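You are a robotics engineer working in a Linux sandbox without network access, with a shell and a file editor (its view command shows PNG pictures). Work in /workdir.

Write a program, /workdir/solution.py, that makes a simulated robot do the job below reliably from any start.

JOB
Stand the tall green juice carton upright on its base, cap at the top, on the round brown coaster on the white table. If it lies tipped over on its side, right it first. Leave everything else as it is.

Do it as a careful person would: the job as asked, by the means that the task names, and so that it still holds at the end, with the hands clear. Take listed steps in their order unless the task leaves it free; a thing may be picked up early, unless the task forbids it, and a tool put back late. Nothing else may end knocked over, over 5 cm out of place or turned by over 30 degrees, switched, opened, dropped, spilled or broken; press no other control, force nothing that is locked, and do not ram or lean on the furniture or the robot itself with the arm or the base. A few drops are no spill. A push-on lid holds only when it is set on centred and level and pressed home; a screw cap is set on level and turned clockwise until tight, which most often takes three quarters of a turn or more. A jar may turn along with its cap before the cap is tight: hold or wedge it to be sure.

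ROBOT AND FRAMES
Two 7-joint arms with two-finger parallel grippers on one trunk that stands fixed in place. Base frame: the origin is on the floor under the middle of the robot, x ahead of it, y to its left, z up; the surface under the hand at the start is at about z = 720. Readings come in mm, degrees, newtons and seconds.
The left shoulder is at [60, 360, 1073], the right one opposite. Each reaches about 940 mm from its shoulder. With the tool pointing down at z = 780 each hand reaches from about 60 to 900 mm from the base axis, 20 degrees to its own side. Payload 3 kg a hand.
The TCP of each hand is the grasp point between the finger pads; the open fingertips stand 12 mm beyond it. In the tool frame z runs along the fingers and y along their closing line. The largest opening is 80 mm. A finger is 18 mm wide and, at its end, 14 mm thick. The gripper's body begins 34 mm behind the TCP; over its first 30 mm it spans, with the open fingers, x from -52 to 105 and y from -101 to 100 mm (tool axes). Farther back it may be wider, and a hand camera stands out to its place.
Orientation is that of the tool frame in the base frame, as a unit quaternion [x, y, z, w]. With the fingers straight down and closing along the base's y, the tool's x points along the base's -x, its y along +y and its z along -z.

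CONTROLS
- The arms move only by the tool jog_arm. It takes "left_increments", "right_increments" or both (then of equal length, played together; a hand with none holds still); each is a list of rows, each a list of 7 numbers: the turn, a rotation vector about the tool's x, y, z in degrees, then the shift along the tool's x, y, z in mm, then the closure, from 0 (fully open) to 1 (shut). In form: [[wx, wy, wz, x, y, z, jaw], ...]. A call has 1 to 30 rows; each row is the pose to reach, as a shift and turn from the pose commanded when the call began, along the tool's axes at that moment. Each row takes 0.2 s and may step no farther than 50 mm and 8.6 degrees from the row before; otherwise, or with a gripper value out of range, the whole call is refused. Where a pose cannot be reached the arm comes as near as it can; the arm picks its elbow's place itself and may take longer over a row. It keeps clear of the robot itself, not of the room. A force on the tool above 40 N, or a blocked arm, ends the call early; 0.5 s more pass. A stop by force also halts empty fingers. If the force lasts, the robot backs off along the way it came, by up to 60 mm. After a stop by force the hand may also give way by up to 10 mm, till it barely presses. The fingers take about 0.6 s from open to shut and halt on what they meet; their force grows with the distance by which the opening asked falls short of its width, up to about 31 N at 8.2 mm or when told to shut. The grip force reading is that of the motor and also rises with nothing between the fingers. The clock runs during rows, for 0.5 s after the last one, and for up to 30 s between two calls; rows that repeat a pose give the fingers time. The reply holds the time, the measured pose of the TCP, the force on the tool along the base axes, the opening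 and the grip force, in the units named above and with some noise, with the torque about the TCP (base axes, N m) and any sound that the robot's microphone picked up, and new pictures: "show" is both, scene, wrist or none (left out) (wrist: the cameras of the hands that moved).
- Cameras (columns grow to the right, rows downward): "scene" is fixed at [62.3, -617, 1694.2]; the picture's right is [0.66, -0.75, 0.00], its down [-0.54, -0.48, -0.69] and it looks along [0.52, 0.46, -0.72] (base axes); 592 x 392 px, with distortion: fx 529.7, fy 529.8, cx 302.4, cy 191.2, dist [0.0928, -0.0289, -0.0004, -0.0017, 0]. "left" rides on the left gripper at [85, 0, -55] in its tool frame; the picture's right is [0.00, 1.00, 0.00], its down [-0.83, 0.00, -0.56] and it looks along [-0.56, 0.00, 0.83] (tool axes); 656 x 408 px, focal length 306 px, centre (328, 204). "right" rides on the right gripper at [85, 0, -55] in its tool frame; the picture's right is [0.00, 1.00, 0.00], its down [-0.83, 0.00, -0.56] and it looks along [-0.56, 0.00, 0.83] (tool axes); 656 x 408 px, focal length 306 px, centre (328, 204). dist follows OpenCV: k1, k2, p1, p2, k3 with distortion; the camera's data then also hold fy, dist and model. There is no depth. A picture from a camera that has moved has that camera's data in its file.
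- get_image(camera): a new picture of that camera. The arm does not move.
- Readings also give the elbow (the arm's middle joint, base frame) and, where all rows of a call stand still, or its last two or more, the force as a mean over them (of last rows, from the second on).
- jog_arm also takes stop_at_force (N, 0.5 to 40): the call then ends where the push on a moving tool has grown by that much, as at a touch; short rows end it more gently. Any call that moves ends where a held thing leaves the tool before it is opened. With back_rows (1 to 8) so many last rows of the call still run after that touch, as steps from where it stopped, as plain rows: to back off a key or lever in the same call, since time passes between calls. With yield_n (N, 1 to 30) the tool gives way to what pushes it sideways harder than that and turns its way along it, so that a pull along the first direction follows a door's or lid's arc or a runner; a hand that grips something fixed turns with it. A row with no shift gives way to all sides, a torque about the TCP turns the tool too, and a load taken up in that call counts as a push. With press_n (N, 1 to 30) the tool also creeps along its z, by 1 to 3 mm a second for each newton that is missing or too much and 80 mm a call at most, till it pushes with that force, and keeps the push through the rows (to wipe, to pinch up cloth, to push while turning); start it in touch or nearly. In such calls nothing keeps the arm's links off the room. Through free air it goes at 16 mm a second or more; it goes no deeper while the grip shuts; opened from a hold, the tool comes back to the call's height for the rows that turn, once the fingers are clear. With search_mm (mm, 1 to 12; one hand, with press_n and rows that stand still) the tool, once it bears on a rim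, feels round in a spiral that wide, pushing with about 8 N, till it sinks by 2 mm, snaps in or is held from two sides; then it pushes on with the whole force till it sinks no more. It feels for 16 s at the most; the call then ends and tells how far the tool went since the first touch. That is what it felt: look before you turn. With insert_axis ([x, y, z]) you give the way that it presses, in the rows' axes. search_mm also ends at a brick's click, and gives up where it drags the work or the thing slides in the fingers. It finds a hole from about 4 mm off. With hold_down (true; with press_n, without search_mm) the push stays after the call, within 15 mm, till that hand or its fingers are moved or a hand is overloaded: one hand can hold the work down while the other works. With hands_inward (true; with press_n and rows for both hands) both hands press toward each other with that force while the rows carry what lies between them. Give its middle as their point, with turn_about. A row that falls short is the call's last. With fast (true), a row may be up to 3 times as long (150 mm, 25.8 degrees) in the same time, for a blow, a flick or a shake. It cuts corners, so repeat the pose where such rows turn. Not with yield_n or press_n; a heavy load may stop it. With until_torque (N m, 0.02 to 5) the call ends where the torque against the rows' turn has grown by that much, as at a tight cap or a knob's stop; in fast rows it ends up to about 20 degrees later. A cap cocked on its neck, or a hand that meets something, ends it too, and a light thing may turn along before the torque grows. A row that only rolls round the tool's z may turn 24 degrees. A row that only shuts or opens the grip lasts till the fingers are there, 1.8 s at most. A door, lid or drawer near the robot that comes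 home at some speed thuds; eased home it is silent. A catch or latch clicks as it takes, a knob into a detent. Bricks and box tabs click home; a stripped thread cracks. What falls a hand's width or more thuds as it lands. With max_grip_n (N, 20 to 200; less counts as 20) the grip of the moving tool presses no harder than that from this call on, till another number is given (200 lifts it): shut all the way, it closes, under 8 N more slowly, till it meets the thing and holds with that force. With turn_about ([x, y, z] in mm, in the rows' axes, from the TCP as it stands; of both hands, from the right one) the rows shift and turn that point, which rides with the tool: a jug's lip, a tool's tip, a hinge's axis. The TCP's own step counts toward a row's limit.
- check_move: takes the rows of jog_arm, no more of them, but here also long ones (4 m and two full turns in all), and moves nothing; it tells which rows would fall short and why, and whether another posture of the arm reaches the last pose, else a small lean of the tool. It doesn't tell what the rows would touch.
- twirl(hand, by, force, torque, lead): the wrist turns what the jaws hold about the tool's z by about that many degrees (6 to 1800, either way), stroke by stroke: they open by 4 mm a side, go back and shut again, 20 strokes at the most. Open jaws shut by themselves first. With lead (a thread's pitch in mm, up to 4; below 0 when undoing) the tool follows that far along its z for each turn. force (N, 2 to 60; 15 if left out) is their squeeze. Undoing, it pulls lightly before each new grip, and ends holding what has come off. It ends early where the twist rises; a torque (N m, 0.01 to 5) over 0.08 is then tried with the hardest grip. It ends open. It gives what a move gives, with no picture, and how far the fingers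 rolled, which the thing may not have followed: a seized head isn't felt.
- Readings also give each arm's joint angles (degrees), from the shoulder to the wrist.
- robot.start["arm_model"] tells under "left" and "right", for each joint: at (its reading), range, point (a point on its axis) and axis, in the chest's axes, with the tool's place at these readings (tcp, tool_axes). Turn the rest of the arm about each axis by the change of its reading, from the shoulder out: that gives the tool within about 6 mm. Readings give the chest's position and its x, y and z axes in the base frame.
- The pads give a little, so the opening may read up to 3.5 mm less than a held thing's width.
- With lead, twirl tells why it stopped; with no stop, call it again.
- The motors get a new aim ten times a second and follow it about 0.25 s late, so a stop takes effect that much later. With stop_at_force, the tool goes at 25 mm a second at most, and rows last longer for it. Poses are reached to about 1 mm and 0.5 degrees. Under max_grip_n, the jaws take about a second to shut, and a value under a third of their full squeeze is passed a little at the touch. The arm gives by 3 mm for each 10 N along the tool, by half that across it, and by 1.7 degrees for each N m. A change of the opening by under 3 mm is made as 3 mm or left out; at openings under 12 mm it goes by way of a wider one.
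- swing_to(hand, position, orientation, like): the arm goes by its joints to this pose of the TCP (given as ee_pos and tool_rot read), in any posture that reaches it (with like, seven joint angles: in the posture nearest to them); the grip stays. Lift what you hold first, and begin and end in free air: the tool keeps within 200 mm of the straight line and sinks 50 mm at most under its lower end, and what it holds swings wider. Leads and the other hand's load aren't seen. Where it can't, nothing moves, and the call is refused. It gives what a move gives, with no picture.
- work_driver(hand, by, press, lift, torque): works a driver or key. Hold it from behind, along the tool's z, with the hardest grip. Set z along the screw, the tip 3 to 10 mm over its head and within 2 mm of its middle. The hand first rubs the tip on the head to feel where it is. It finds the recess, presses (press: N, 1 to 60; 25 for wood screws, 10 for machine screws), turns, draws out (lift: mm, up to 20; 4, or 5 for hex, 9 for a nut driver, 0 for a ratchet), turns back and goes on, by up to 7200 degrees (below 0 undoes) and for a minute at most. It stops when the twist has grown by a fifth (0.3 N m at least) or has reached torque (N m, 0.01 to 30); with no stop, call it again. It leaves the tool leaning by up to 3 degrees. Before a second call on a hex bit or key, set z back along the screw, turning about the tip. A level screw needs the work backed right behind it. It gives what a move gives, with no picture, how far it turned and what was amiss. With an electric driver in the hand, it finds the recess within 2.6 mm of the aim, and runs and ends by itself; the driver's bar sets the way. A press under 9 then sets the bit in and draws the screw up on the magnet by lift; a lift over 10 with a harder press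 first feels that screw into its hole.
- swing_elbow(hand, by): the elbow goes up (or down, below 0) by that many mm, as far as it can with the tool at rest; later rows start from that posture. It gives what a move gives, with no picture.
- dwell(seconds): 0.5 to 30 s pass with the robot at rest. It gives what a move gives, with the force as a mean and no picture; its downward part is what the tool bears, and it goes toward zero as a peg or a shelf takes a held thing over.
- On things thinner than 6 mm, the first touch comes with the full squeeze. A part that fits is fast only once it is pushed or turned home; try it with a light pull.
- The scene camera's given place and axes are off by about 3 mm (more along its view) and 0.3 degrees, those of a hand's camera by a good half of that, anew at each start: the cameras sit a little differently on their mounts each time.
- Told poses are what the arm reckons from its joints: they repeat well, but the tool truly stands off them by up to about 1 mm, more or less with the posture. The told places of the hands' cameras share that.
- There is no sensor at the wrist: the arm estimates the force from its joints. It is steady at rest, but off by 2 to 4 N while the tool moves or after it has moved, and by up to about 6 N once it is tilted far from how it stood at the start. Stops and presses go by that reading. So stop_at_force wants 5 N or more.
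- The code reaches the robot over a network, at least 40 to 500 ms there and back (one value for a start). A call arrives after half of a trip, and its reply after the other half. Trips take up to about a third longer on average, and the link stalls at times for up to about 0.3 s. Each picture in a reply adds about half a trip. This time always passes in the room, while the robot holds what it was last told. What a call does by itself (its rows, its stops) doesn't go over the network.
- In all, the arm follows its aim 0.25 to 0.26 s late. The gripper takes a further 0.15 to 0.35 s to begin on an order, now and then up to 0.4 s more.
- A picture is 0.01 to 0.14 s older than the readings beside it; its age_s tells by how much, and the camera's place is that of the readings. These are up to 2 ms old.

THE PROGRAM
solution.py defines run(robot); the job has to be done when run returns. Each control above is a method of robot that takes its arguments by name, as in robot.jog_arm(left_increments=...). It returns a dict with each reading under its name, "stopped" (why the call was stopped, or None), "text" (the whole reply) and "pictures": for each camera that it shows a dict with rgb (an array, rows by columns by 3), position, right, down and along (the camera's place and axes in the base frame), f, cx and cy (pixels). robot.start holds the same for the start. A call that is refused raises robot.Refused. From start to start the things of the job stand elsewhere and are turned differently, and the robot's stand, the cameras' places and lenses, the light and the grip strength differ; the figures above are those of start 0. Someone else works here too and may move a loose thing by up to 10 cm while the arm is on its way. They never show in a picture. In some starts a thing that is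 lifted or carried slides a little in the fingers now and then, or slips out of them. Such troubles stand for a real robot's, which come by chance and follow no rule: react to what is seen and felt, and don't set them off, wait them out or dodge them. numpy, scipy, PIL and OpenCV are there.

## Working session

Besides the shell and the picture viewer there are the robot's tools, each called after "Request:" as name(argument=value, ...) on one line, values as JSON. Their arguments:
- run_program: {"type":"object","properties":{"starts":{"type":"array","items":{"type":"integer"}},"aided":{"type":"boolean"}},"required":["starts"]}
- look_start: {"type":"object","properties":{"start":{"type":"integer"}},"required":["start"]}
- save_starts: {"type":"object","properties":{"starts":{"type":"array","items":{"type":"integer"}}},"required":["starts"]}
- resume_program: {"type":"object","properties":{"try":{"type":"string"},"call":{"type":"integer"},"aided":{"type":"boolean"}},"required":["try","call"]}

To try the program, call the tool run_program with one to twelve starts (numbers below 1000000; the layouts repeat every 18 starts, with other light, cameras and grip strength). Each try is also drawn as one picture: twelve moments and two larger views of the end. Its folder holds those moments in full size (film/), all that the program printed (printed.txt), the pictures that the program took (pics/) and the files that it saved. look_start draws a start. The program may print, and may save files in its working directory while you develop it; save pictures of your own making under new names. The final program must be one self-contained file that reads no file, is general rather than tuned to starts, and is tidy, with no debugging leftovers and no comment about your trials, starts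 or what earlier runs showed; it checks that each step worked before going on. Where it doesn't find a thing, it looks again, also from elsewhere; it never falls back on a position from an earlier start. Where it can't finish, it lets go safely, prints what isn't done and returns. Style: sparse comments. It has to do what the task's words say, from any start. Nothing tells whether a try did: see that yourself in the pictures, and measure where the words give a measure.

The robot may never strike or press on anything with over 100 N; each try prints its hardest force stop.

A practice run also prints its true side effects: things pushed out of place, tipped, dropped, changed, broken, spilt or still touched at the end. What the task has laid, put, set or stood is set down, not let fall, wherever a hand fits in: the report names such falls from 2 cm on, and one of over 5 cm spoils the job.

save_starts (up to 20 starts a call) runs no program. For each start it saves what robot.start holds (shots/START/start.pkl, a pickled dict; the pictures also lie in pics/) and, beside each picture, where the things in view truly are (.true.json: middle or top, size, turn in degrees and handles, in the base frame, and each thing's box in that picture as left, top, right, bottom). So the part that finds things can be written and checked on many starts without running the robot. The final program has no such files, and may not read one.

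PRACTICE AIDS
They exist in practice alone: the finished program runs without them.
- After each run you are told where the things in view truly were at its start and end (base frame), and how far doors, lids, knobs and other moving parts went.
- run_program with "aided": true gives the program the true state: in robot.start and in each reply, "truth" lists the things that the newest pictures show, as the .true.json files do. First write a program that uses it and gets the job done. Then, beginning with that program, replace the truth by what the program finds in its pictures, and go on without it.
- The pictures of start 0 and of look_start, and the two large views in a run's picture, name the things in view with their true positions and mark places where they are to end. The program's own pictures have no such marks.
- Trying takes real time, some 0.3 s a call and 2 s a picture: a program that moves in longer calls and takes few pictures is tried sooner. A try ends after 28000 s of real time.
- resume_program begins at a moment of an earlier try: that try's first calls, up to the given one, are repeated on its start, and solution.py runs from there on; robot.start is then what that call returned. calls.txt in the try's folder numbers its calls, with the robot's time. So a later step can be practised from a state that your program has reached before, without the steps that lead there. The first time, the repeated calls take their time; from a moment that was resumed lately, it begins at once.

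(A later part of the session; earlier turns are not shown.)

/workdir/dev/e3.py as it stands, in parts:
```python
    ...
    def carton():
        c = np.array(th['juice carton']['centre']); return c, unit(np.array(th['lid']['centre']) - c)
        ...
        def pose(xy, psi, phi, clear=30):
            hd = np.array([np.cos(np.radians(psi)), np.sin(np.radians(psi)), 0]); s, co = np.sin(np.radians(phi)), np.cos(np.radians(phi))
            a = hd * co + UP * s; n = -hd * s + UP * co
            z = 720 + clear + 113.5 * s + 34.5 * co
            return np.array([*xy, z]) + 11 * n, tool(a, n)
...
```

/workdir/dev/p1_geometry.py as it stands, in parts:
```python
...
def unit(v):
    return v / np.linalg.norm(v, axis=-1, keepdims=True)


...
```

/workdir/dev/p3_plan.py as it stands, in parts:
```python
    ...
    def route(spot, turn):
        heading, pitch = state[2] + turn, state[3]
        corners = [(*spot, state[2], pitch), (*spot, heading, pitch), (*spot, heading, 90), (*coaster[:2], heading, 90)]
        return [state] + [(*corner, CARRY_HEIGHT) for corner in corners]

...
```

View /tmp/a.png

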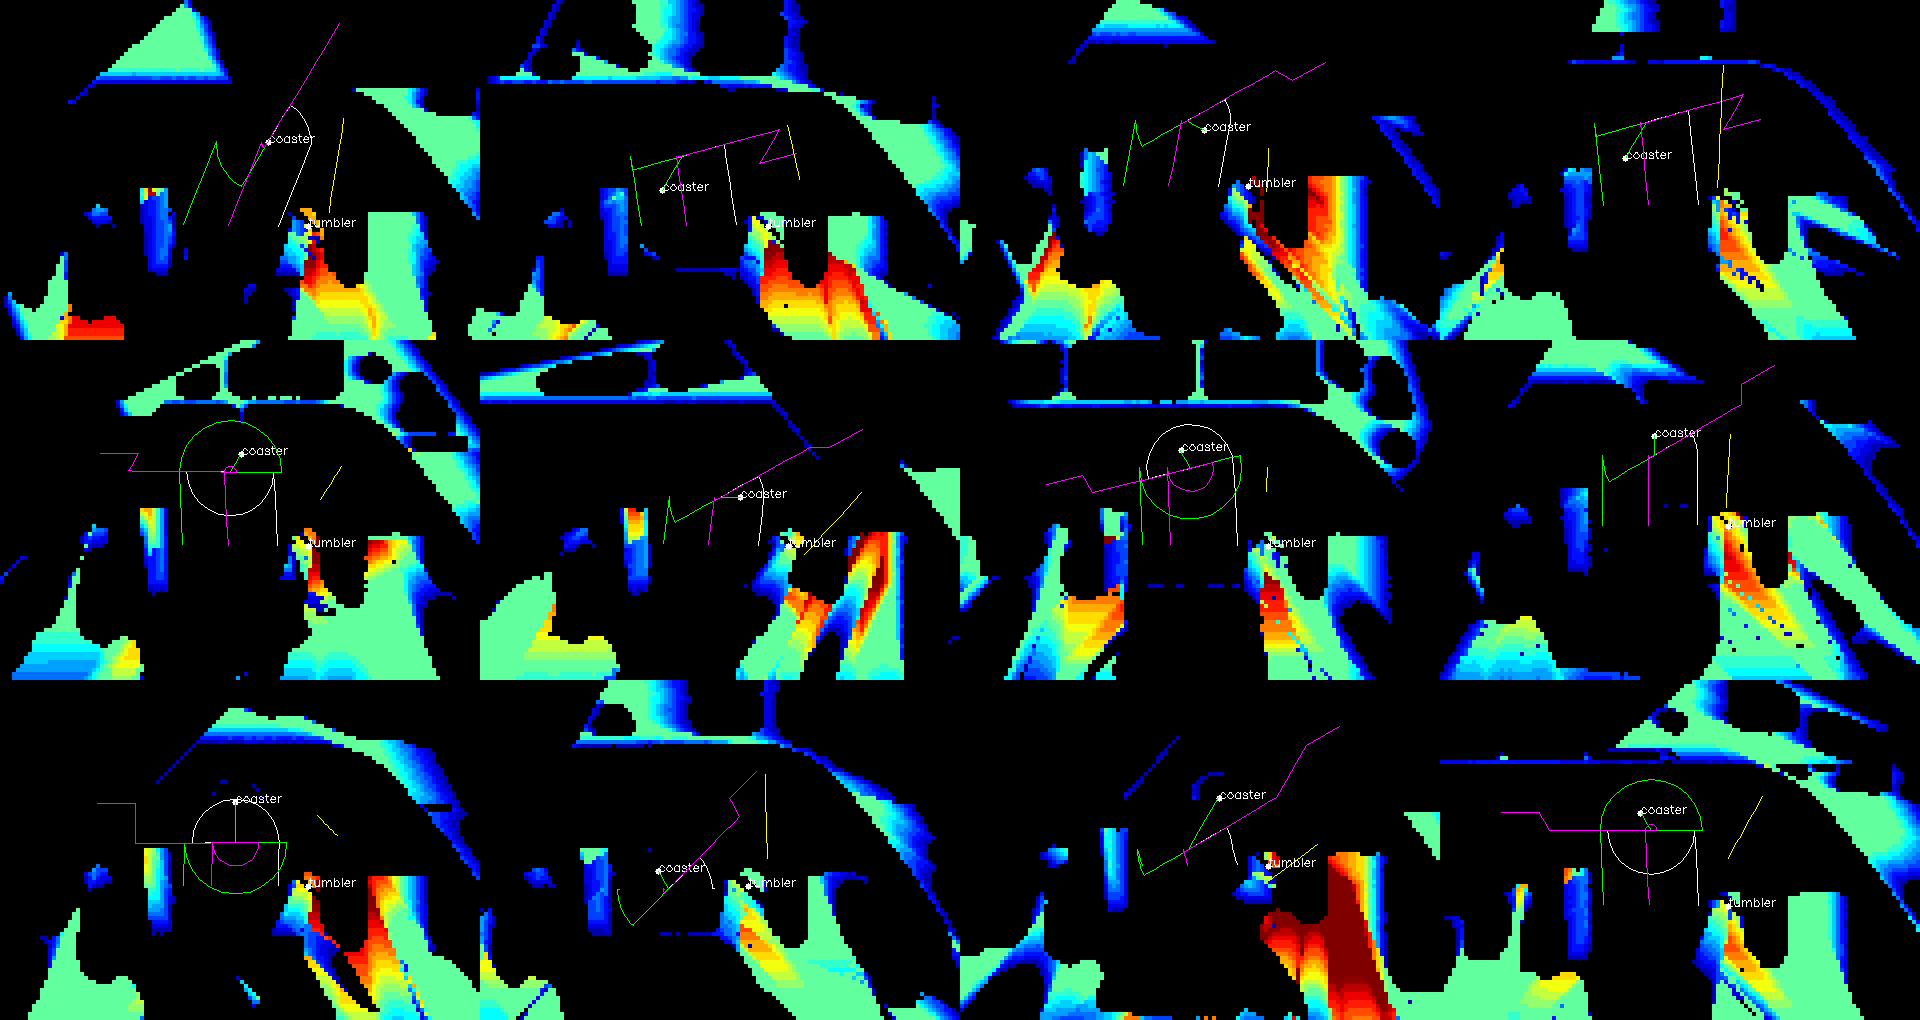

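```bash
cd /workdir/dev; cat > tail.py <<'E'


# ---- development recorder
import pickle, time, traceback
_run, _LOG, _TH = run, [], {}
_TXT = open('txt.txt', 'w')
np.set_printoptions(suppress=True, precision=1, linewidth=250)
def out(*a): print(*a, file=_TXT, flush=True)
def _truth():
    if 'juice carton' not in _TH or 'lid' not in _TH: return None
    c = np.array(_TH['juice carton']['centre']); a = unit(np.array(_TH['lid']['centre']) - c)
    return c - 7.5 * a, a
def _err(pose):
    t = _truth()
    if t is None or pose is None: return ''
    return f'ERR {pose.p - t[0]} {np.degrees(np.arccos(np.clip(pose.R[:, 2] @ t[1], -1, 1))):.1f} true {t[0]} {(100*t[1]).round()}'
class _Robot:
    def __init__(s, r): s.r, s.start, s.Refused, s.n = r, r.start, r.Refused, 0; s.note(r.start)
    def note(s, r):
        for t in r.get('truth', []):
            if 'centre' in t:
                if t['name'] in _TH and t['name'] not in ('lid', 'juice carton') and np.linalg.norm(np.subtract(t['centre'], _TH[t['name']]['centre'])) > 4: out('  !! MOVED', t['name'], _TH[t['name']]['centre'], t['centre'])
                _TH[t['name']] = t
    def __getattr__(s, name):
        def call(**kw):
            r = getattr(s.r, name)(**kw); s.n += 1; s.note(r)
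            if name == 'check_move': out(f'  #{s.n} check:', r['text'][:200].replace('\n', ' ')); return r
            if 'show' not in kw:
                side = kw.get('hand') or ('left' if 'left_increments' in kw else 'right')
                out(f"  #{s.n} t{r['time_s']:.0f} {side[0]} {name[:5]}{len(kw.get(side + '_increments', []))}", np.round(r[side + '_ee_pos']), 'q', np.round(r[side + '_joint angles']).astype(int), 'w', r[side + '_gripper_width'], 'F', r[side + '_wrist_force'], r['stopped'] or '', *[l for l in r['text'].split('\n') if 'sound' in l or 'hear' in l])
            else: s.last = r
            return r
        return call
def _wrap(name, after):
    f = getattr(Job, name)
    def g(self, *a, **k):
        res = f(self, *a, **k); after(self, res); return res
    setattr(Job, name, g)
def _keep(j, tag, pose): _LOG.append((tag, j.robot.last, pose and tuple(pose), dict(_TH), [a.camera_offset for a in j.arms]))
_bf = best_fit
def best_fit(views, guesses):
    global _last
    _last = _bf(views, guesses)
    return _last
def _hold(h): return f'd{h.p[0]:.1f} s{h.p[2]:.1f} lean{np.degrees(np.arctan2(-h.R[2, 2], -h.R[0, 2])):.1f}'
_wrap('look', lambda j, r: _keep(j, j.robot.n, None))
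_wrap('survey', lambda j, r: out('SURVEY', j.carton.p, (100 * j.carton.R[:, 2]).round(), _last and _last[1:], _err(j.carton), 'coaster', j.coaster[:2], _TH.get('coaster', {}).get('centre')))
_wrap('choose_plan', lambda j, p: out('PLAN', p.arm.side, _hold(p.hold), 'cam', p.hold.R[2, 0].round(), 'cost %.1f' % p.cost, p.route[1, :2], 'head', p.route[0, 2].round(), p.route[-1, 2].round()))
_wrap('track', lambda j, r: out('TRACK', r.p, 'roll', r.R[:, 0] * 57.3 * [1, 1, 0], _last[1:], 'off %.1f' % j.arm.camera_offset, _err(r)))
_wrap('check_hold', lambda j, r: out('HOLD', j.state.round(), _hold(j.hold), _last and _last[1:], r, j.coaster[:2], _err(j.carton)))
def run(robot):
    r = _Robot(robot)
    try:
        _run(r)
    except Exception:
        traceback.print_exc(); out(traceback.format_exc())
    finally:
        pickle.dump((robot.start, _LOG), open('log.pkl', 'wb'))
E
cat > mk.sh <<'E'
cd /workdir/dev
cat p1_geometry.py p2_vision.py p3_plan.py p4_job.py > ../solution.py
[ "$1" = final ] || cat tail.py >> ../solution.py
python3 -m py_compile ../solution.py; rm -rf ../__pycache__
E
sh mk.sh; df -h /workdir | tail -1
```

```text
/dev/vda        252G  1.8G   80G   3% /
```

Request:
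run_program(starts=[0,6,9], aided=true)

```text
start 0: the program ran to its end; ended at 73 s after 34 calls; force stops 0; side effects: none; picture: runs/007_start0/film.png
truly, at the start (base frame, mm): juice carton middle [810.0, -75.0, 754.0], turned 98.0 degrees; coaster middle [602.0, 15.0, 723.0], turned 157.0 degrees; lid middle [810.0, -190.0, 754.0], turned 98.0 degrees; tumbler middle [810.0, 115.0, 766.0], turned -90.0 degrees; short bendy straw middle [820.0, -284.0, 723.0], turned 6.0 degrees; short bendy straw middle [820.0, -262.0, 723.0], turned 3.0 degrees; short bendy straw middle [820.0, -240.0, 723.0], turned 0.0 degrees
truly, at the end (base frame, mm): juice carton middle [603.0, 18.0, 842.0], turned -31.0 degrees; coaster middle [602.0, 15.0, 723.0], turned 157.0 degrees; lid middle [603.0, 18.0, 957.0], turned -31.0 degrees; near loop of the green cup middle [942.0, 180.0, 793.0], turned to 0.0 degrees (shut 0.0, open 160.0); tumbler middle [810.0, 115.0, 766.0], turned -90.0 degrees; far loop of the green cup middle [1010.0, 115.0, 793.0], turned to 0.0 degrees (shut 0.0, open 160.0); green straw cup middle [984.0, 149.0, 772.0], turned -90.0 degrees; straw bag middle [954.0, 332.0, 731.0]
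truly, parts that move: near loop of the green cup turns from 0 (shut) to 160 (open) degrees: 0 at the start, 0 to 0 on the way, 0 at the end; far loop of the green cup turns from 0 (shut) to 160 (open) degrees: 0 at the start, 0 to 0 on the way, 0 at the end
The carton stands on the coaster.

start 6: the program ran to its end; ended at 112 s after 57 calls; force stops 0; side effects: none; picture: runs/007_start6/film.png
truly, at the start (base frame, mm): juice carton middle [760.0, -75.0, 754.0], turned 98.0 degrees; coaster middle [522.0, -102.0, 723.0], turned -102.0 degrees; tumbler middle [760.0, 115.0, 766.0], turned -90.0 degrees; near loop of the green cup middle [892.0, 181.0, 793.0], turned to 0.0 degrees (shut 0.0, open 160.0); lid middle [760.0, -189.0, 754.0], turned 98.0 degrees; short bendy straw middle [770.0, -284.0, 723.0], turned 6.0 degrees; short bendy straw middle [770.0, -262.0, 723.0], turned 3.0 degrees; short bendy straw middle [770.0, -240.0, 723.0], turned 0.0 degrees; green straw cup middle [934.0, 149.0, 772.0], turned -90.0 degrees; far loop of the green cup middle [960.0, 115.0, 793.0], turned to 0.0 degrees (shut 0.0, open 160.0); teaspoon middle [796.0, -420.0, 727.0], turned -10.0 degrees; straw bag middle [904.0, 332.0, 731.0]
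truly, at the end (base frame, mm): juice carton middle [522.0, -104.0, 842.0], turned -106.0 degrees; coaster middle [522.0, -102.0, 723.0], turned -102.0 degrees; lid middle [522.0, -104.0, 957.0], turned -106.0 degrees; tumbler middle [760.0, 115.0, 766.0], turned -90.0 degrees; near loop of the green cup middle [892.0, 181.0, 793.0], turned to 0.0 degrees (shut 0.0, open 160.0); short bendy straw middle [770.0, -240.0, 723.0], turned 0.0 degrees; short bendy straw middle [770.0, -262.0, 723.0], turned 3.0 degrees; green straw cup middle [934.0, 149.0, 772.0], turned -90.0 degrees; far loop of the green cup middle [960.0, 115.0, 793.0], turned to 0.0 degrees (shut 0.0, open 160.0); short bendy straw middle [770.0, -284.0, 723.0], turned 6.0 degrees
truly, parts that move: near loop of the green cup turns from 0 (shut) to 160 (open) degrees: 0 at the start, 0 to 0 on the way, 0 at the end; far loop of the green cup turns from 0 (shut) to 160 (open) degrees: 0 at the start, 0 to 0 on the way, 0 at the end
Setback: stopped in row 5 (right hand): the held thing left the tool; the commanded pose is now the measured one
The carton stands on the coaster.

start 9: the program ran to its end; ended at 84 s after 48 calls; force stops 0; side effects: none; picture: runs/007_start9/film.png
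truly, at the start (base frame, mm): juice carton middle [768.0, -184.0, 760.0], turned -161.0 degrees; coaster middle [723.0, -209.0, 724.0], turned -60.0 degrees; tumbler middle [760.0, 15.0, 766.0], turned -90.0 degrees; lid middle [768.0, -299.0, 763.0], turned -161.0 degrees; short bendy straw middle [770.0, -384.0, 723.0], turned 6.0 degrees; short bendy straw middle [770.0, -362.0, 723.0], turned 3.0 degrees; short bendy straw middle [770.0, -340.0, 723.0], turned 0.0 degrees
truly, at the end (base frame, mm): juice carton middle [724.0, -209.0, 842.0], turned -43.0 degrees; coaster middle [723.0, -209.0, 723.0], turned -60.0 degrees; lid middle [724.0, -209.0, 957.0], turned -43.0 degrees; tumbler middle [760.0, 15.0, 766.0], turned -90.0 degrees; short bendy straw middle [770.0, -340.0, 723.0], turned 0.0 degrees; short bendy straw middle [770.0, -362.0, 723.0], turned 3.0 degrees; near loop of the green cup middle [892.0, 81.0, 793.0], turned to 0.0 degrees (shut 0.0, open 160.0); short bendy straw middle [770.0, -384.0, 723.0], turned 6.0 degrees; green straw cup middle [934.0, 49.0, 772.0], turned -90.0 degrees; far loop of the green cup middle [960.0, 15.0, 793.0], turned to 0.0 degrees (shut 0.0, open 160.0)
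truly, parts that move: near loop of the green cup turns from 0 (shut) to 160 (open) degrees: 0 at the start, 0 to 0 on the way, 0 at the end; far loop of the green cup turns from 0 (shut) to 160 (open) degrees: 0 at the start, 0 to 0 on the way, 0 at the end
The carton stands on the coaster.
```

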